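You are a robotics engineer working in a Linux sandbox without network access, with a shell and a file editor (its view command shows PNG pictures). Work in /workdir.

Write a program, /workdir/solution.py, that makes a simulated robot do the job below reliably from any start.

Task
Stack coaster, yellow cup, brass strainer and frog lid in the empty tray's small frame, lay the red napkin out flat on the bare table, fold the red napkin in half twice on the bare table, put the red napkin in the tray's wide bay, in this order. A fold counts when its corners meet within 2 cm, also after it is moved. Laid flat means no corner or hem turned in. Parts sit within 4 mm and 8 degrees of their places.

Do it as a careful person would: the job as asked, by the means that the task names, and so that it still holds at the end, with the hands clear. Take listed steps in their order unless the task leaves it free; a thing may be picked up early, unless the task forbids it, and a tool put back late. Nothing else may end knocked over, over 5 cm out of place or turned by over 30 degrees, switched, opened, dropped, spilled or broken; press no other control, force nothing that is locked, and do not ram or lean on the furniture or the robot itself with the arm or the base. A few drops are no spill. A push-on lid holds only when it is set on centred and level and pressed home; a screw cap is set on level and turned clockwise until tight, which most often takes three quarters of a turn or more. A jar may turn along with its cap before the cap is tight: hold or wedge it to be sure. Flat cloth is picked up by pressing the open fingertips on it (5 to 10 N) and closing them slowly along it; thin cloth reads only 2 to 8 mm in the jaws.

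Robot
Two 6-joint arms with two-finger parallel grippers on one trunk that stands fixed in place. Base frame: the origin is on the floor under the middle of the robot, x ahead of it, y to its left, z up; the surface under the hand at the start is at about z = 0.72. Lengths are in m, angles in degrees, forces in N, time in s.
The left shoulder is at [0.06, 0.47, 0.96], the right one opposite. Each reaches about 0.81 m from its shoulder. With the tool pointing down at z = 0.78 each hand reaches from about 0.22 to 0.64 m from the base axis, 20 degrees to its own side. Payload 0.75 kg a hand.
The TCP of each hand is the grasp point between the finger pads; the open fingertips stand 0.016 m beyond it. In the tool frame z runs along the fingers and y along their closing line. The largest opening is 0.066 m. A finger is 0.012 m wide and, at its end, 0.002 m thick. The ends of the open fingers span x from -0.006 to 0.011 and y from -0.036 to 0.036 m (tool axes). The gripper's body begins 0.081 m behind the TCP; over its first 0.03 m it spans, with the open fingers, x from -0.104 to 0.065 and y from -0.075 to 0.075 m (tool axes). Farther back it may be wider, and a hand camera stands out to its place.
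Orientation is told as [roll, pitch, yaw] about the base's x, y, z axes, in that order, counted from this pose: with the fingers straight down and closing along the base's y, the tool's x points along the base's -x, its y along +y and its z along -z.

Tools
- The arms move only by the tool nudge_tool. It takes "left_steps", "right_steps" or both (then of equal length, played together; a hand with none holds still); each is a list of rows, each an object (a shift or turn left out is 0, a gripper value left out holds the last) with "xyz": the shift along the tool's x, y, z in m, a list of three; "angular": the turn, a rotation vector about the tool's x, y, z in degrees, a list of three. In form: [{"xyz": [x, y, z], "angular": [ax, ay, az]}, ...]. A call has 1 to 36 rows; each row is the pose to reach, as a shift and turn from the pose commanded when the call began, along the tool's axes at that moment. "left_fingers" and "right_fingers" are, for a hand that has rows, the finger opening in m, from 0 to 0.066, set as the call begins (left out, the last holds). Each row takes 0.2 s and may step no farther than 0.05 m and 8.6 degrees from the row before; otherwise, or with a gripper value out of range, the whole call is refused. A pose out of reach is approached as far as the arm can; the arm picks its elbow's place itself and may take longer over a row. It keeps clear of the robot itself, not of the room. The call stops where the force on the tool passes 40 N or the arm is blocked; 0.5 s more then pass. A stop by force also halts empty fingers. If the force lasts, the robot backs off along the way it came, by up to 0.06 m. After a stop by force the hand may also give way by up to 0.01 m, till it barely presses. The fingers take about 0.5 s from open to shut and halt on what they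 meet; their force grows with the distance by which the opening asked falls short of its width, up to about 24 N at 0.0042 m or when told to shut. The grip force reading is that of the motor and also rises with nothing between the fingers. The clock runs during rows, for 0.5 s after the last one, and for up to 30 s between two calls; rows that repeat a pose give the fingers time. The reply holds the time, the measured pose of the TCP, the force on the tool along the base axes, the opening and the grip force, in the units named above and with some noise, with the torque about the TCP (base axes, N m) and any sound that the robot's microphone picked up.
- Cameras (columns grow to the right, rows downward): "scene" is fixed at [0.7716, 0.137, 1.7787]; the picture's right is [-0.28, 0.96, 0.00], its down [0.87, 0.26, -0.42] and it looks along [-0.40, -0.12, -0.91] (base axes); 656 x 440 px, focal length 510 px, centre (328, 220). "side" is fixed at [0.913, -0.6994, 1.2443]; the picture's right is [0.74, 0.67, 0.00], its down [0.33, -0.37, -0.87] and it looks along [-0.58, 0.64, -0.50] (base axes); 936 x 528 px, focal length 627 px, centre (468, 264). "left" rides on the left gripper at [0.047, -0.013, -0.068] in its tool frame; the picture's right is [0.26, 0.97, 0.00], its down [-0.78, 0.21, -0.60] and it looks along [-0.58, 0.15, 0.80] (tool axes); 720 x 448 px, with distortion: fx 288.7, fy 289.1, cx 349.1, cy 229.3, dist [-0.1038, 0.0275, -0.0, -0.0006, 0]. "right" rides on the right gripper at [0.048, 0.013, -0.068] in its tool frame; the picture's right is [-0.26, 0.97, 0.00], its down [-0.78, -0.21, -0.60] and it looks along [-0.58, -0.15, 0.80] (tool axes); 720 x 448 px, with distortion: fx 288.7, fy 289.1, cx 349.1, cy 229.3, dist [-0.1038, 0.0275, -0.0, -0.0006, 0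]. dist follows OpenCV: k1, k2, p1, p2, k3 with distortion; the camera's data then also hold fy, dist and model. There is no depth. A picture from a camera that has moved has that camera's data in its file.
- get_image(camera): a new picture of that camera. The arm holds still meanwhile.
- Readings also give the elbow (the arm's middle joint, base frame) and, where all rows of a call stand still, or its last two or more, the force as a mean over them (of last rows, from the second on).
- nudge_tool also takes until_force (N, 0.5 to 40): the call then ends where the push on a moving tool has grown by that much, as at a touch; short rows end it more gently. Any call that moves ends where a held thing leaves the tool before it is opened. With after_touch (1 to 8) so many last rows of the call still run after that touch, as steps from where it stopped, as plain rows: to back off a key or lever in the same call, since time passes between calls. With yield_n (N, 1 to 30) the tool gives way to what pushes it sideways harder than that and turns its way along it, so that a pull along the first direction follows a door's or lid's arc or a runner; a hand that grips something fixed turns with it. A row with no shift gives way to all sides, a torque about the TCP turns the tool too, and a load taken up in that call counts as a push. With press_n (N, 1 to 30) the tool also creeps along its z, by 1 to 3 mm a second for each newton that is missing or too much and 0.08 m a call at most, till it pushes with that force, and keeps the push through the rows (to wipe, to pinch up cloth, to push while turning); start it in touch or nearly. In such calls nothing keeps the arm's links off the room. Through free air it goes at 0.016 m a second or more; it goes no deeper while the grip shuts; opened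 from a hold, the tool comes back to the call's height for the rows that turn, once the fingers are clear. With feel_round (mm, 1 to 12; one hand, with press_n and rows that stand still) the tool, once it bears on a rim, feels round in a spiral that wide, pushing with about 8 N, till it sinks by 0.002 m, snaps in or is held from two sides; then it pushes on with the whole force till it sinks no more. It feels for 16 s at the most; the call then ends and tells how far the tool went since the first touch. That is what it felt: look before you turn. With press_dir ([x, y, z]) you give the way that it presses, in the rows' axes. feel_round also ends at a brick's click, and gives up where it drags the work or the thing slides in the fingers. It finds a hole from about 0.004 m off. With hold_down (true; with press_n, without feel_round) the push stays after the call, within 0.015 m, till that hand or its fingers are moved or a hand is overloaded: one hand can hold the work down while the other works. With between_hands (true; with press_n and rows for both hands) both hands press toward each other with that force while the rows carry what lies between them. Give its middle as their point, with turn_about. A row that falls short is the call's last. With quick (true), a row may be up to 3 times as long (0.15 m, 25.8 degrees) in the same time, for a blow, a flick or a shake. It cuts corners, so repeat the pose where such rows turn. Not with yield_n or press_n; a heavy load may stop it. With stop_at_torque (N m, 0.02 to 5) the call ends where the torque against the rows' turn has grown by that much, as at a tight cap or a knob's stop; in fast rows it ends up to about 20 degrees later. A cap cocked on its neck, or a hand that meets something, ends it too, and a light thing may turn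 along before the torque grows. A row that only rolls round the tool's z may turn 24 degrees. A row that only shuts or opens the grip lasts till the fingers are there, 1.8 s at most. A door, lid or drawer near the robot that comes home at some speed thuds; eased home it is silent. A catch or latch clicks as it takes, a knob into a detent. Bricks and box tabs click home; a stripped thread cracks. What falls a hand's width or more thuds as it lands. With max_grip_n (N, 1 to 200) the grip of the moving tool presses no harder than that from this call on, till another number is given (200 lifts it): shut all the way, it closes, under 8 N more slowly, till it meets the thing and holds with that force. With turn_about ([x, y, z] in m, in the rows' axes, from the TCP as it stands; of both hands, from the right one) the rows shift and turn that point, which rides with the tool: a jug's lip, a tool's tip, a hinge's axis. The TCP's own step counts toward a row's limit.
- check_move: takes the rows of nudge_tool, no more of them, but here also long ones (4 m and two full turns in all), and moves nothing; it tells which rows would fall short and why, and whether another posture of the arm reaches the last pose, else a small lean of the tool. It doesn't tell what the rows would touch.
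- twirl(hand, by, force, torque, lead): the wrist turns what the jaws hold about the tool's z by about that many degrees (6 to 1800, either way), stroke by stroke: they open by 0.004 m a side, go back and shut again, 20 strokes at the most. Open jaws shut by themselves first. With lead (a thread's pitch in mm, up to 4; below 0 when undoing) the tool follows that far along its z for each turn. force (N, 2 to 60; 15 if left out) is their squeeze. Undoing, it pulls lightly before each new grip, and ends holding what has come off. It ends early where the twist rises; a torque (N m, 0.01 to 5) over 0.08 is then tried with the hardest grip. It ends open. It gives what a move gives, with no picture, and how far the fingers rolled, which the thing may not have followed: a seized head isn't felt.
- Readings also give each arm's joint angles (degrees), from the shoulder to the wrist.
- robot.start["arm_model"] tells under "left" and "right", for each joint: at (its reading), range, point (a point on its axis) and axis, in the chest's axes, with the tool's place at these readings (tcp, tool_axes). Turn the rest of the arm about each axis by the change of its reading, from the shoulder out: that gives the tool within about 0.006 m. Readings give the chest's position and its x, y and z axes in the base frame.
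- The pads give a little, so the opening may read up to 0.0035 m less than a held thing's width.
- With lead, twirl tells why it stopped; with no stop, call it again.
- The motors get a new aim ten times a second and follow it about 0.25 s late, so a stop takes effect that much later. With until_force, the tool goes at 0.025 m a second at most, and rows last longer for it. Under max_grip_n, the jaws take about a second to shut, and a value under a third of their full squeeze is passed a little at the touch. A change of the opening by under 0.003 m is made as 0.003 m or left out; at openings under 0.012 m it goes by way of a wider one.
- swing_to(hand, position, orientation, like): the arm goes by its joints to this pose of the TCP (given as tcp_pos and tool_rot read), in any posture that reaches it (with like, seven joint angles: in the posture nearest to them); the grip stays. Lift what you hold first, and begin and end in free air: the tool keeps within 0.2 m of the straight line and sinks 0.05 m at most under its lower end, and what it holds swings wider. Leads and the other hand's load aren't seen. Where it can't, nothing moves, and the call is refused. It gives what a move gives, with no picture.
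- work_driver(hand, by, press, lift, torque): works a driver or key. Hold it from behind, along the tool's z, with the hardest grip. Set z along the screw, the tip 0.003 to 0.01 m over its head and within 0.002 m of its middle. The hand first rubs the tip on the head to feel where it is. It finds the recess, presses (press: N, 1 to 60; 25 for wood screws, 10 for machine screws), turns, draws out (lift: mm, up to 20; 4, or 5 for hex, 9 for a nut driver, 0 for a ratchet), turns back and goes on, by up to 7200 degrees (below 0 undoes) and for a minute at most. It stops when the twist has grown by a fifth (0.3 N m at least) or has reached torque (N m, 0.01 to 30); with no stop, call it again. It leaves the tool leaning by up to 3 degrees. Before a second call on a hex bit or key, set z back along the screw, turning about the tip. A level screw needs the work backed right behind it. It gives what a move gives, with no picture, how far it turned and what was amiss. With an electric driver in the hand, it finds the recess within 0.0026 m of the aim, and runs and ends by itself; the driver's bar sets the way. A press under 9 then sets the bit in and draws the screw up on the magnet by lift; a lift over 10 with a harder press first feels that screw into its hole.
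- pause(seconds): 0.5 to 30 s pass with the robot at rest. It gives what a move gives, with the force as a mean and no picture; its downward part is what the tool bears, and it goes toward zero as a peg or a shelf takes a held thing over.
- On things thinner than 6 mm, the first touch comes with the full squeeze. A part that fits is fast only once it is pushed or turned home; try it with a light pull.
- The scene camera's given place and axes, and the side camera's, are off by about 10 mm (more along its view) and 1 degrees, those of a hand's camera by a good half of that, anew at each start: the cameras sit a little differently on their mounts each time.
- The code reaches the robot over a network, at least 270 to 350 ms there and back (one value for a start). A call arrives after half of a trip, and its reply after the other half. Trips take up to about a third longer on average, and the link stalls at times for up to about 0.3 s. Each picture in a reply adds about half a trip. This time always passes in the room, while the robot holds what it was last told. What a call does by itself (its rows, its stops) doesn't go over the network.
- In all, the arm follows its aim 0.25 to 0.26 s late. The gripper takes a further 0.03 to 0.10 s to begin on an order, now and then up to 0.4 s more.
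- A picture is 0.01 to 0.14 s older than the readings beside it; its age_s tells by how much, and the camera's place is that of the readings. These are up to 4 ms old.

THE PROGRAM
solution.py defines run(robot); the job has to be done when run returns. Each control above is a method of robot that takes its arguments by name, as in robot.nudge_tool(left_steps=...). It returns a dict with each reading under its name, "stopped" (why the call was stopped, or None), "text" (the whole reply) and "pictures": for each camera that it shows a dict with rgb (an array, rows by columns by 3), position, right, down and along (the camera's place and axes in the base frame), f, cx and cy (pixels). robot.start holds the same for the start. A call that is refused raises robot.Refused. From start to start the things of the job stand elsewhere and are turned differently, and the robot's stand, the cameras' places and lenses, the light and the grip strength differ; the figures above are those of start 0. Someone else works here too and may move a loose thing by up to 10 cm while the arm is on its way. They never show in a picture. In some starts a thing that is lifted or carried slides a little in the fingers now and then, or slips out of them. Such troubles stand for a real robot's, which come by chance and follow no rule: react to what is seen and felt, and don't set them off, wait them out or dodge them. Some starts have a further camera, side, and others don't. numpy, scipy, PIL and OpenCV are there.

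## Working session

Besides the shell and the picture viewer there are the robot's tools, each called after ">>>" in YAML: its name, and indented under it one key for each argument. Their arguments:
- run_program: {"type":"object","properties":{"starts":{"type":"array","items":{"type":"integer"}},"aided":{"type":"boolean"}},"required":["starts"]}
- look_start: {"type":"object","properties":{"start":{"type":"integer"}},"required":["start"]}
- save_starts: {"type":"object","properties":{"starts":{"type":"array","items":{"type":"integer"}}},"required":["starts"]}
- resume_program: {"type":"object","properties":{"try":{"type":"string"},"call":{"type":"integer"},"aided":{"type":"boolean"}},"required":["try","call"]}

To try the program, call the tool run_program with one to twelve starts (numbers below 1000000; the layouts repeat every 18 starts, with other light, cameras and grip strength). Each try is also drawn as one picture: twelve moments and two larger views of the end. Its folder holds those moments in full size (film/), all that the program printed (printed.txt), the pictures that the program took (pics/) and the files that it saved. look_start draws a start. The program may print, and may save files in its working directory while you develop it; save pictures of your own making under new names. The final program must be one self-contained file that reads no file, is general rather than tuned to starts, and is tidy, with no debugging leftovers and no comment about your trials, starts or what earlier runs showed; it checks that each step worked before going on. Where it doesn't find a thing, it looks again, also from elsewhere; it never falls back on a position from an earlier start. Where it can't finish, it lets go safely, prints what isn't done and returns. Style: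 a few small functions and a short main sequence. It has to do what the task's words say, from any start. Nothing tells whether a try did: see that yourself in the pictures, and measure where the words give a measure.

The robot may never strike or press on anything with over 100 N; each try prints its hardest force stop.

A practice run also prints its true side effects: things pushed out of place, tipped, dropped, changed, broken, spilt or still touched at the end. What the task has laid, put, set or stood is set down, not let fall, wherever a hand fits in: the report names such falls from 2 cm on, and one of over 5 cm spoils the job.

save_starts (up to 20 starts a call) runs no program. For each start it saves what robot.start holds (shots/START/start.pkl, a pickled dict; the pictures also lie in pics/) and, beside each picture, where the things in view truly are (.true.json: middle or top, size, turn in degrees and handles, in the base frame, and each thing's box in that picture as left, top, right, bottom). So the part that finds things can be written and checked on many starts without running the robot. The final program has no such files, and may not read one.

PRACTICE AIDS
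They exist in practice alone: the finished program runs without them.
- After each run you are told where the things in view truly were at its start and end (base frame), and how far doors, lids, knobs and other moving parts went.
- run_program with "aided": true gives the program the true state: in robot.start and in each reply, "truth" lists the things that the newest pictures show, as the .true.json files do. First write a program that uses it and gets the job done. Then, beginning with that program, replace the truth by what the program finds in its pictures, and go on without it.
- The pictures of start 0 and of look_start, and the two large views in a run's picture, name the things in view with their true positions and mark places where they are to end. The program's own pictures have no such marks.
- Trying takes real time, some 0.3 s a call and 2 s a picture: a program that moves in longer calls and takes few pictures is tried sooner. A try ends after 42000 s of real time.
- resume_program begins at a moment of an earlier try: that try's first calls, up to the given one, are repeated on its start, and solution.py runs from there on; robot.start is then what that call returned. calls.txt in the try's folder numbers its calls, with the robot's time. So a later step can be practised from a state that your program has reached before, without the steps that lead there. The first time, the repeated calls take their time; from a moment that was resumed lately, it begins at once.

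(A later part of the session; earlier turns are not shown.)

```bash
cd /workdir && cat src/e_stack.py src/f_cloth.py src/g_lay.py
```

```text
# ---------------------------------------------------------------- the stack

# Height of the fingertips over a part's foot when it is held, and of its foot over the table in the stack.
GRIP = {COASTER: .0038, CUP: .031, STRAINER: .0235, LID: .0035}
SEAT = {COASTER: .006, CUP: .020, STRAINER: .048, LID: .0735}
# How much of a part's outline shows clearly when it sits in its place.
CLEARLY = {COASTER: .62, CUP: .65, STRAINER: .55, LID: .5}
NO_WAY = 1e4


def seat(part):
    """The part's pose in the stack."""
    return TRAY.pose @ frame(position=[0, -.094, SEAT[part]])


def grip_pose(part, place, yaw, lean):
    sine = np.sin(np.radians(lean))
    return hand_pose(place + UP * (GRIP[part] + .007 * abs(sine)) + toward(yaw) * .006 * sine, yaw, lean)


def easiest(rig, arm, part, pose, lean, slack):
    """The heading at which the arm grips a part in this pose most easily, and what that costs."""
    outward = heading(pose[:3, 3] - arm.shoulder)
    turns = np.arange(-90, 91, 10) if part.round else np.add.outer([0, 180], [-slack, 0, slack]).ravel()
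    yaws = outward + wrap(turns + (0 if part.round else heading(pose[:3, 0]) - outward))
    poses = [shifted(grip_pose(part, pose[:3, 3], yaw, lean), UP * rise) for yaw in yaws for rise in (0, .05)]
    over = rig.room.arm_strain(arm, np.array(poses), OPEN)[1].reshape(len(yaws), -1).max(1)
    costs = 3000 * np.maximum(over + .012, 0) + np.abs(yaws - outward) / 10 + NO_WAY * (over > .003)
    costs += 0 if part.round else 2 * np.abs(wrap(turns, 180))
    return costs.min(), yaws[costs.argmin()]


def plan_grip(rig, part, start, goal):
    """The cost, arm, lean and headings of the best grip to take a part up and set it down at the goal."""
    plans = []
    for arm in rig.arms:
        for lean in range(-40, 56 if part is CUP else 46, 5):
            (cost, take), (more, put) = easiest(rig, arm, part, start, lean, 9), easiest(rig, arm, part, goal, lean, 0)
            plans.append((cost + more + abs(lean - 5) + 20 * (arm is rig.right), arm, lean, take, put))
    return min(plans, key=lambda plan: plan[0])


def find_again(rig, part):
    """Looks for a part that is not where it was, first with the scene camera, then with the hands'."""
    for arm in (None, *rig.arms):
        if arm:
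            rig.travel({arm: aimed(at_height(TRAY.place + [.12, -.2, 0], 0), heading(TRAY.place - arm.shoulder), 20, .25)})
        view = rig.look(arm) if arm else look_over(rig)
        if find_parts(view, [part], DISH.place - [.25, .1, 0], TRAY.place + [.38, .2, 0]):
            stacked = norm((part.place - seat(part)[:3, 3])[:2]) < .03
            part.put(shifted(part.pose, UP * (SEAT[part] if stacked else .007) * (rig.room.top_near(part.place, 0) > TABLE)))
            if part.fit([view]) > 0.3:
                return
        park(rig)
    raise Trouble(f"cannot find the {part.name}")


def still_there(part, view):
    """Refines a part's place in a picture. False if it is not to be seen near where it was."""
    before = part.pose
    part.put(before, part.LYING / 6)
    return part.fit([view]) > 0.25 and norm(part.place - before[:3, 3]) < 0.012


def holds(arm):
    return 0.046 < arm.width < 0.059


def take(rig, arm, part, yaw, lean):
    """Looks at a part on the way down to it, grips and lifts it. False if it had moved or is not held."""
    for rise in (.1, .02 + part.height):
        pose = shifted(grip_pose(part, part.place, yaw, lean), UP * rise)
        rig.travel({arm: pose if rise < .1 else aimed(pose[:3, 3] - UP * rise, yaw, lean, rise)},
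                   over=.13 * (rise == .1), grip=OPEN)
        if not still_there(part, rig.look(arm)):
            return False
    goal = {arm: grip_pose(part, part.place, yaw, lean)}
    if rig.move(lifted(goal, .025), speed=0.07) and rig.lower(goal, within=.002):
        rig.stay([arm], grip=0, max_grip_n=22)
    across = level([0, 0, 0], heading(arm.pose[:3, 1]) - 90)
    centred = part.place + across[:3, 1] * ((arm.tip - part.place) @ across[:3, 1])
    part.in_hand = np.linalg.inv(arm.pose) @ shifted(across, centred)
    rig.move(lifted(now([arm]), .025), speed=0.06, grip=None if holds(arm) else OPEN)
    return holds(arm)


def in_hand(rig, arm, part):
    """Measures how the part sits in the fingers."""
    part.put(arm.pose @ part.in_hand, part.LOOSE * (1 if part.round else np.array([1, .3, 1, .2, 1, .3])))
    if part.fit([rig.look(arm)], (24, 16, 10, 6, 4, 3)) > 0.25:
        part.in_hand = np.linalg.inv(arm.pose) @ part.pose


def carry(rig, arm, part, end):
    """Takes the held part low over whatever is in its way, to just above the hand's end pose."""
    way = [now([arm]), *fill([now([arm]), {arm: arm.halfway(arm.pose, end)}, {arm: end}], 0.02, 12)]
    feet = [(station[arm] @ part.in_hand)[:3, 3] for station in way]
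    tops = [min(rig.room.top_near(foot, part.half.max() + .035), TABLE + .085) for foot in feet]
    rig.steer(*[lifted(station, top + .018 - foot[2]) for station, foot, top in zip(way, feet, tops)],
              give=(0.003, 10, 10, 5), speed=0.12)


def set_down(rig, arm, part, goal, yaw):
    """Carries the held part to its goal and sets it down there. False if it is lost on the way."""
    def hand(rise):
        spin = yaw + 90 - heading((goal @ np.linalg.inv(part.in_hand))[:3, 1])
        spin = spin if part.round else 180 * round(spin / 180)
        return {arm: shifted(goal @ level([0, 0, 0], spin) @ np.linalg.inv(part.in_hand), UP * rise)}

    carry(rig, arm, part, hand(0)[arm])
    clear = rig.room.top_near(goal[:3, 3], 0) - goal[2, 3]
    for rise in (.024, .012):
        if not holds(arm):
            return False
        rig.move(hand(clear + rise), speed=0.06)
        in_hand(rig, arm, part)
    for attempt in range(3):
        rig.lower(hand(.002 * (part is LID)), min(clear, .003) + .005, .0008, part.in_hand[:3, 3])
        if norm((arm.pose @ part.in_hand - goal)[:2, 3]) < .0014:
            break
    held = holds(arm)
    part.put(arm.pose @ part.in_hand)
    rig.stay([arm], grip=arm.width + .008)
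    rig.move(lifted(now([arm]), .02), speed=0.04)
    rig.move(lifted(now([arm]), .03), grip=OPEN)
    return held


def drag(rig, part, goal):
    """Draws a flat part over the table with shut fingertips."""
    arm = rig.left
    touch = unit(at_height(arm.shoulder - part.place, -TABLE)) * .01 + UP * part.hull[:, 2].max()
    outward, places = heading(part.place - arm.shoulder), np.linspace(part.place, goal[:3, 3], 5)
    way, strain = min((rig.ease([{arm: hand_pose(place + touch, outward + side, 30)} for place in places], HELD, 0)
                       for side in (0, 45, 90)), key=lambda way: max(way[1], .002))
    if strain > Room.MARGIN:
        raise Trouble(f"cannot reach the {part.name}")
    rig.travel({arm: way[0][arm] @ frame(position=[.01, 0, -.07])}, grip=OPEN)
    if still_there(part, rig.look(arm)):
        rig.move(lifted(way[0], .02), lifted(way[0], .003), grip=0, speed=0.04)
        rig.press(arm, 4, 4)
        rig.move(*[lifted(station, arm.tip[2] - way[0][arm][2, 3]) for station in way[1:]], speed=0.04, **arm.pressing(4))
        rig.steer(lifted(now([arm]), .04), speed=0.08)


def bring_nearer(rig, part):
    """Moves a part that no hand can take to the stack to a free spot from which one can."""
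    options = []
    for way in range(90, 300, 30):
        for distance in np.arange(.025, .23, .025):
            goal = shifted(part.pose, toward(way) * distance)
            if max(rig.room.top_near(point, .012) for point in apply(goal, part.hull[4::9])) == TABLE:
                cost = plan_grip(rig, part, goal, seat(part))[0] + 200 * distance
                options.append((cost + (plan_grip(rig, part, part.pose, goal)[0] if part.round else 0), goal))
            elif not part.round:
                break
    cost, goal = min(options, key=lambda option: option[0], default=(NO_WAY, None))
    if cost >= NO_WAY:
        raise Trouble(f"cannot reach the {part.name}")
    if part.round:
        shift(rig, part, goal, *plan_grip(rig, part, part.pose, goal)[1:])
    else:
        drag(rig, part, goal)


def shift(rig, part, goal, arm, lean, taken, put):
    park(rig, [other for other in rig.arms if other is not arm])
    return take(rig, arm, part, taken, lean) and set_down(rig, arm, part, goal, put)


def seated(rig, arm, part, within):
    """Measures a part on the stack from two sides, and tells whether it sits in its place."""
    goal, views = seat(part), []
    outward = heading(goal[:3, 3] - arm.shoulder)
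    for side in (-45, 35):
        rig.travel({arm: aimed(goal[:3, 3] + UP * part.height, outward + side, 0, .085)}, over=0)
        views.append(rig.look(arm))
    TRAY.put(TRAY.pose, TRAY.LYING / 4)
    TRAY.fit([view.without(part) for view in views])
    shape, sway = BORE if part is STRAINER else part, .12 if part is CUP else .005
    shape.put(seat(part), np.array([.003, .003, .001, sway, sway, .03]))
    clear = shape.fit(views, (8, 5, 4, 3)) > CLEARLY[part]
    good = clear and norm(shape.error[:2]) < within and norm(shape.error[3:5]) < .056 and abs(shape.error[5]) < .02
    guesses = [(2 * good, shape.pose)]
    for by in [] if good else [0 * UP] + [toward(way) * far for way in range(0, 360, 60) for far in (.007, .015)]:
        shape.put(shifted(seat(part), by), part.LOOSE * [1, 1, .3, 1, 1, 2])
        guesses.append((shape.fit(views), shape.pose))
    part.put(max(guesses, key=lambda guess: guess[0])[1])
    return good


def stack(rig, part):
    """Puts one part on the stack."""
    mark(rig.room, *PARTS)
    del rig.room.boxes[part.name]
    for attempt in range(8):
        cost, *plan = plan_grip(rig, part, part.pose, seat(part))
        if cost >= NO_WAY:
            bring_nearer(rig, part)
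        if cost >= NO_WAY or not shift(rig, part, seat(part), *plan):
            find_again(rig, part)
        elif seated(rig, plan[0], part, .0028 + .0002 * attempt):
            return mark(rig.room, part)
    raise Trouble(f"the {part.name} does not sit in its place")


# ---------------------------------------------------------------- seeing and gripping the napkin

SIDE = 0.268                 # length of a hem as it lies
HOLD = 0.121                 # half the distance between two hands that hold a hem by its corners


class Outline:
    """The napkin's outline in a square area of a picture, taken to lie at a height over the table."""

    def __init__(self, view, middle, half, height=0.003):
        cell = max(0.0007, half / 280)
        points = grid(middle[:2] - half, middle[:2] + half, cell, height)
        tints, seen = view.from_above(points)
        red = ndimage.binary_opening(seen & (tints[..., 0] - tints[..., 1] > .4))
        rims = cv2.findContours(red.astype(np.uint8), cv2.RETR_EXTERNAL, cv2.CHAIN_APPROX_NONE)[0]
        rim = max(rims, key=cv2.contourArea, default=np.zeros((1, 1, 2), np.int32))
        column, row = rim[:, 0].T
        run = np.r_[0, np.cumsum(norm(np.diff(points[row, column], axis=0)))]
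        even = np.searchsorted(run, np.arange(0, run[-1] + 1e-6, 0.001)).clip(0, len(run) - 1)
        self.rim = points[row, column][even]
        self.real = ndimage.binary_erosion(seen, iterations=4)[row, column][even]
        self.area = cv2.contourArea(rim) * cell ** 2
        self.middle = points[cv2.fillPoly(np.zeros(red.shape, np.uint8), [rim], 1) > 0].mean(0)

    def tips(self, span=22, widest=125):
        """Its corners, each a point and the heading into the cloth, as judged over span mm of rim."""
        back, ahead = (unit(np.roll(self.rim, step, 0) - self.rim) for step in (span, -span))
        sharp = np.where(np.cross(ahead, back)[:, 2] > 0, dot(back, ahead), -1)
        peaks = (sharp == ndimage.maximum_filter1d(sharp, 2 * span, mode="wrap")) & (sharp > np.cos(np.radians(widest)))
        found = []
        for index in np.flatnonzero(peaks & ndimage.minimum_filter1d(self.real, span, mode="wrap")):
            near, inward = np.take(self.rim, index + np.arange(-6, 7), 0, mode="wrap"), back[index] + ahead[index]
            found.append((near[np.argmin(near @ inward)], heading(inward)))
        return found

    def tip_near(self, point, within, **options):
        """The corner that is nearest to a point, or None."""
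        near = [tip for tip in self.tips(**options) if norm((tip[0] - point)[:2]) < within]
        return min(near, key=lambda tip: norm((tip[0] - point)[:2]), default=None)

    def corners(self):
        """Its outermost points near left, near right, far right and far left."""
        yaw = wrap(cv2.minAreaRect(self.rim[:, :2].astype(np.float32))[2], 90)
        return np.array([self.rim[np.argmax(self.rim @ toward(yaw + 135 + 90 * k))] for k in range(4)])


def overview(rig, height=0.003):
    """The napkin's outline in the scene picture."""
    return Outline(look_over(rig), np.array([rig.room.edge + .2, TRAY.place[1] - .3]), 0.5, height)


def pinch_pose(tip, inward, bite, yaw, lean):
    """The fingertips on the table either side of a corner, reaching in from its tip as far as the bite."""
    pose = hand_pose([0, 0, 0], yaw, lean)
    end = apply(pose, np.outer(np.linspace(-.006, .011, 18), [1, 0, 0]))
    low = end[:, 2].min()
    return shifted(pose, at_height(tip + toward(inward) * (bite - max(end[end[:, 2] < low + .003] @ toward(inward))), -low))


def stance(rig, arm, tip, inward, width=0.05, bite=0.023, lean=10, outward=False):
    """What the easiest pinch of a corner costs, and its pose as a function of the corner's place."""
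    options = [(2 * abs(turn_) + abs(tilt - lean), inward + 180 * outward + turn_, tilt)
               for turn_ in range(-30, 31, 5) for tilt in range(-20, 51, 5)]
    poses = np.array([pinch_pose(tip, inward, bite, yaw, tilt) for _, yaw, tilt in options])
    over = rig.room.arm_strain(arm, poses, width)[1].max(1)
    brink = poses[:, 0, 3] - np.abs(poses[:, 0, 1]) * width / 2 < rig.room.edge
    costs = np.array([cost for cost, *_ in options]) + 3000 * np.maximum(over + .003, 0) + NO_WAY * (brink | (over > .005))
    return costs.min(), lambda place: pinch_pose(place, inward, bite, *options[costs.argmin()][1:])


def has_cloth(*arms):
    return all(.0006 < arm.width < .012 for arm in arms)


def close_ups(rig, corners, width):
    """Looks at a corner with each hand, and returns where they truly are; None if one is not there."""
    rig.travel({arm: aimed(at_height(tip, 0), yaw, -5, .08) for arm, (tip, yaw) in corners.items()}, over=.1, grip=width)
    found = {arm: Outline(rig.look(arm), tip, .07).tip_near(tip, .03) for arm, (tip, _) in corners.items()}
    return found if all(found.values()) else None


def sweep(rig, goals, width):
    """Sets the open fingertips on the table and shuts them on the cloth between them."""
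    rig.steer(lifted(goals, .03), give=(0.003, 10, 10, 5), grip=width, max_grip_n=200)
    rig.lower(goals, hover=.014, within=.002)
    for arm in goals:
        rig.press(arm, 6, 3)
        arm.floor = np.clip(arm.tip[2] - goals[arm][2, 3] + .001, -.005, .002)
        for force in (6, 4, 3):
            if arm.width > .012:
                rig.press(arm, force, 2, grip=0)
    return has_cloth(*goals)


def pinch_corners(rig, corners):
    """Takes a corner of a single layer in each hand."""
    found = close_ups(rig, {arm: (tip, heading(stance(rig, arm, tip, inward)[1](tip)[:3, 1]) - 90)
                            for arm, (tip, inward) in corners.items()}, 0.05)
    if found is None:
        return False
    plans = {arm: stance(rig, arm, found[arm][0], corners[arm][1]) for arm in found}
    return all(cost < NO_WAY for cost, _ in plans.values()) and sweep(
        rig, {arm: pose(found[arm][0]) for arm, (_, pose) in plans.items()}, 0.05)


def let_go(rig, arms, width=0.045):
    rig.stay(arms, grip=width)
    rig.steer(lifted(now(arms), .05), give=FREE, speed=0.08)


def hem(rig, middle, yaw, ahead, height, lean=10, half=HOLD):
    """Both hands holding a hem across a heading, ahead of a point and at a height."""
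    return {arm: hand_pose(at_height(middle + toward(yaw) * ahead + toward(yaw + 90) * half * sign, height + arm.floor),
                           yaw - 45 * sign, lean) for arm, sign in zip(rig.arms, (1, -1))}


# ---------------------------------------------------------------- laying the napkin out

def lane(room, x, half):
    """The lowest and highest y along which a thing of this half width can be drawn over bare table toward x."""
    free = [y for y in np.arange(DISH.place[1], TRAY.place[1], .005)
            if room.bare([at_height([x + ahead, y], 0) for ahead in np.arange(0, SIDE, .02)], 0.005)]
    if len(free) * .005 < SIDE:
        raise Trouble("there is no room on the table for the napkin")
    half = min(half, (free[-1] - free[0]) / 2)
    return free[0] + half, free[-1] - half


def lay_site(room):
    """Where the middle of the flat napkin's near hem is to lie."""
    x = max(room.edge + .03, .29)
    return at_height([x, np.clip(0, *lane(room, x, SIDE / 2 + .05))], 0)


def take_wad(rig, arm, wad, yaw):
    """Pinches a wad of the heaped napkin lightly, at about this heading."""
    options = [(abs(turn_) + lean, hand_pose(wad, yaw + turn_, lean)) for turn_ in range(-70, 71, 10) for lean in range(0, 41, 5)]
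    over = rig.room.arm_strain(arm, np.array([pose for _, pose in options]), .06)[1].max(1)
    goal = options[np.argmin([cost for cost, _ in options] + 1e4 * np.maximum(over + .008, 0))][1]
    rig.travel({arm: shifted(goal, UP * .07)}, grip=.06, max_grip_n=12)
    if rig.room.top_near(wad, 0) > TABLE and not still_there(DISH, rig.look(arm)):
        return False
    rig.lower({arm: goal}, hover=.035, within=.002)
    rig.press(arm, 6, 3)
    rig.press(arm, 6, 1, grip=0)
    return arm.width > .002


def draw_out(rig, site):
    """Draws the napkin low out of the dish and away from the robot, so that two corners trail flat behind."""
    arm, yaw = rig.right, DISH.yaw + 90
    if take_wad(rig, arm, at_height(overview(rig, .02).middle + toward(yaw - 10) * .043, .008), yaw):
        far = min(site[0] + .17, .52)
        reach = arm.shoulder[1] + np.sqrt(.69 ** 2 - (far - arm.shoulder[0]) ** 2)
        y = min(TRAY.place[1] - .225, reach, max(DISH.place[1] + .31, site[0] - .31))
        start, bend, end = arm.tip, at_height([site[0] + .075, y], .065), at_height([far, y], .05)
        turned_by = heading(arm.pose[:3, 1]) - 90 - yaw
        way = [(at_height(start, .07), yaw), (at_height(.6 * start + .4 * bend, .08), 95), (bend - [0, .04, 0], 88),
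               (bend + [.025, -.01, 0], 70), (end, 50), (at_height(end, .015), 50)]
        rig.steer(*[{arm: hand_pose(tip, heading_ + turned_by, 10)} for tip, heading_ in way], speed=0.1, free=False)
    let_go(rig, [arm])


def flat_corners(outline):
    """The napkin's corners if it lies flat, with each of them sharp; else None."""
    corners = outline.corners()
    sides, diagonals = (norm(corners - np.roll(corners, step, 0)) for step in (1, 2))
    sharp = all(outline.tip_near(corner, .008, span=16, widest=115) for corner in corners)
    return corners if sharp and sides.min() > .24 and diagonals.min() > .355 and outline.area > .064 else None


def right_corner(rig, outline):
    """The corner for the right hand: on the bare table, in its reach and farthest to the near right. Or None."""
    tips = [tip for tip in outline.tips(widest=110) if rig.room.bare([tip[0]], .012) and stance(rig, rig.right, *tip)[0] < NO_WAY]
    return max(tips, key=lambda tip: tip[0] @ toward(-98), default=None)


def take_in_turn(rig, outline, corner):
    """Pinches the right corner, pulls the near hem straight by it, and pinches the corner at the hem's other end."""
    left, right = rig.arms
    other = outline.rim[np.argmax(outline.rim @ toward(heading(corner[0] - outline.middle) - 85))]
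    if not pinch_corners(rig, {right: corner}):
        return False
    way = min(heading(right.tip - other), -55)
    goal = at_height(other + toward(way) * max(norm(right.tip - other), .25), .025)
    goal[2] += rig.room.top_near(goal, .05) - TABLE
    rig.steer(lifted(now([right]), goal[2] - right.tip[2]), {right: hand_pose(goal, way + 135, 10)}, speed=0.08)
    corner = Outline(rig.look(), other, .12).tip_near(other, .06)
    return bool(corner) and pinch_corners(rig, {left: (corner[0], heading(right.tip - corner[0]) + 45)}) and has_cloth(right)


def spread(rig, site):
    """Lifts the napkin by the two held corners and lays it down from its far hem to the site."""
    far = min(.345, .675 - site[0])
    rig.steer(lifted(now(rig.arms), .04), speed=0.08)
    rig.steer(hem(rig, site, 0, .08, .15), hem(rig, site, 0, .2, .31, 35), hem(rig, site, 0, far, .30, 55),
              give=(0.003, 15, 20, 15), free=False)
    rig.steer(*[hem(rig, site, 0, *station) for station in ((far - .005, .245, 55), (.205, .21, 35), (.125, .16, 20),
                                                            (.055, .08), (.012, .025))],
              give=(0.002, 15, 20, 15), speed=0.1, free=False)
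    rig.steer(hem(rig, site, 0, .002, .006), speed=0.06, free=False)


def trails_flat(rig, site):
    """Whether the napkin lies stretched out beyond the hands, with both far corners sharp."""
    outline = Outline(rig.look(), site + [SIDE / 2, 0, 0], .22)
    far = [outline.tip_near(site + [.25, side * SIDE / 2, 0], .05, span=16, widest=115) for side in (1, -1)]
    return all(far) and norm(far[0][0] - far[1][0]) > .25 and all(
        norm(tip - arm.tip) > .236 for (tip, _), arm in zip(far, rig.arms))


def lay_out(rig):
    """Lays the napkin out flat and returns its corners."""
    for attempt in range(5):
        outline = overview(rig)
        if flat_corners(outline) is not None:
            return flat_corners(outline)
        corner = norm((outline.middle - DISH.place)[:2]) > .08 and right_corner(rig, outline)
        if not corner:
            draw_out(rig, lay_site(rig.room))
            continue
        site = lay_site(rig.room)
        for _ in range(3 * take_in_turn(rig, outline, corner)):
            spread(rig, site)
            if not has_cloth(*rig.arms) or trails_flat(rig, site):
                break
        let_go(rig, rig.arms)
    raise Trouble("the napkin does not lie flat")
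```

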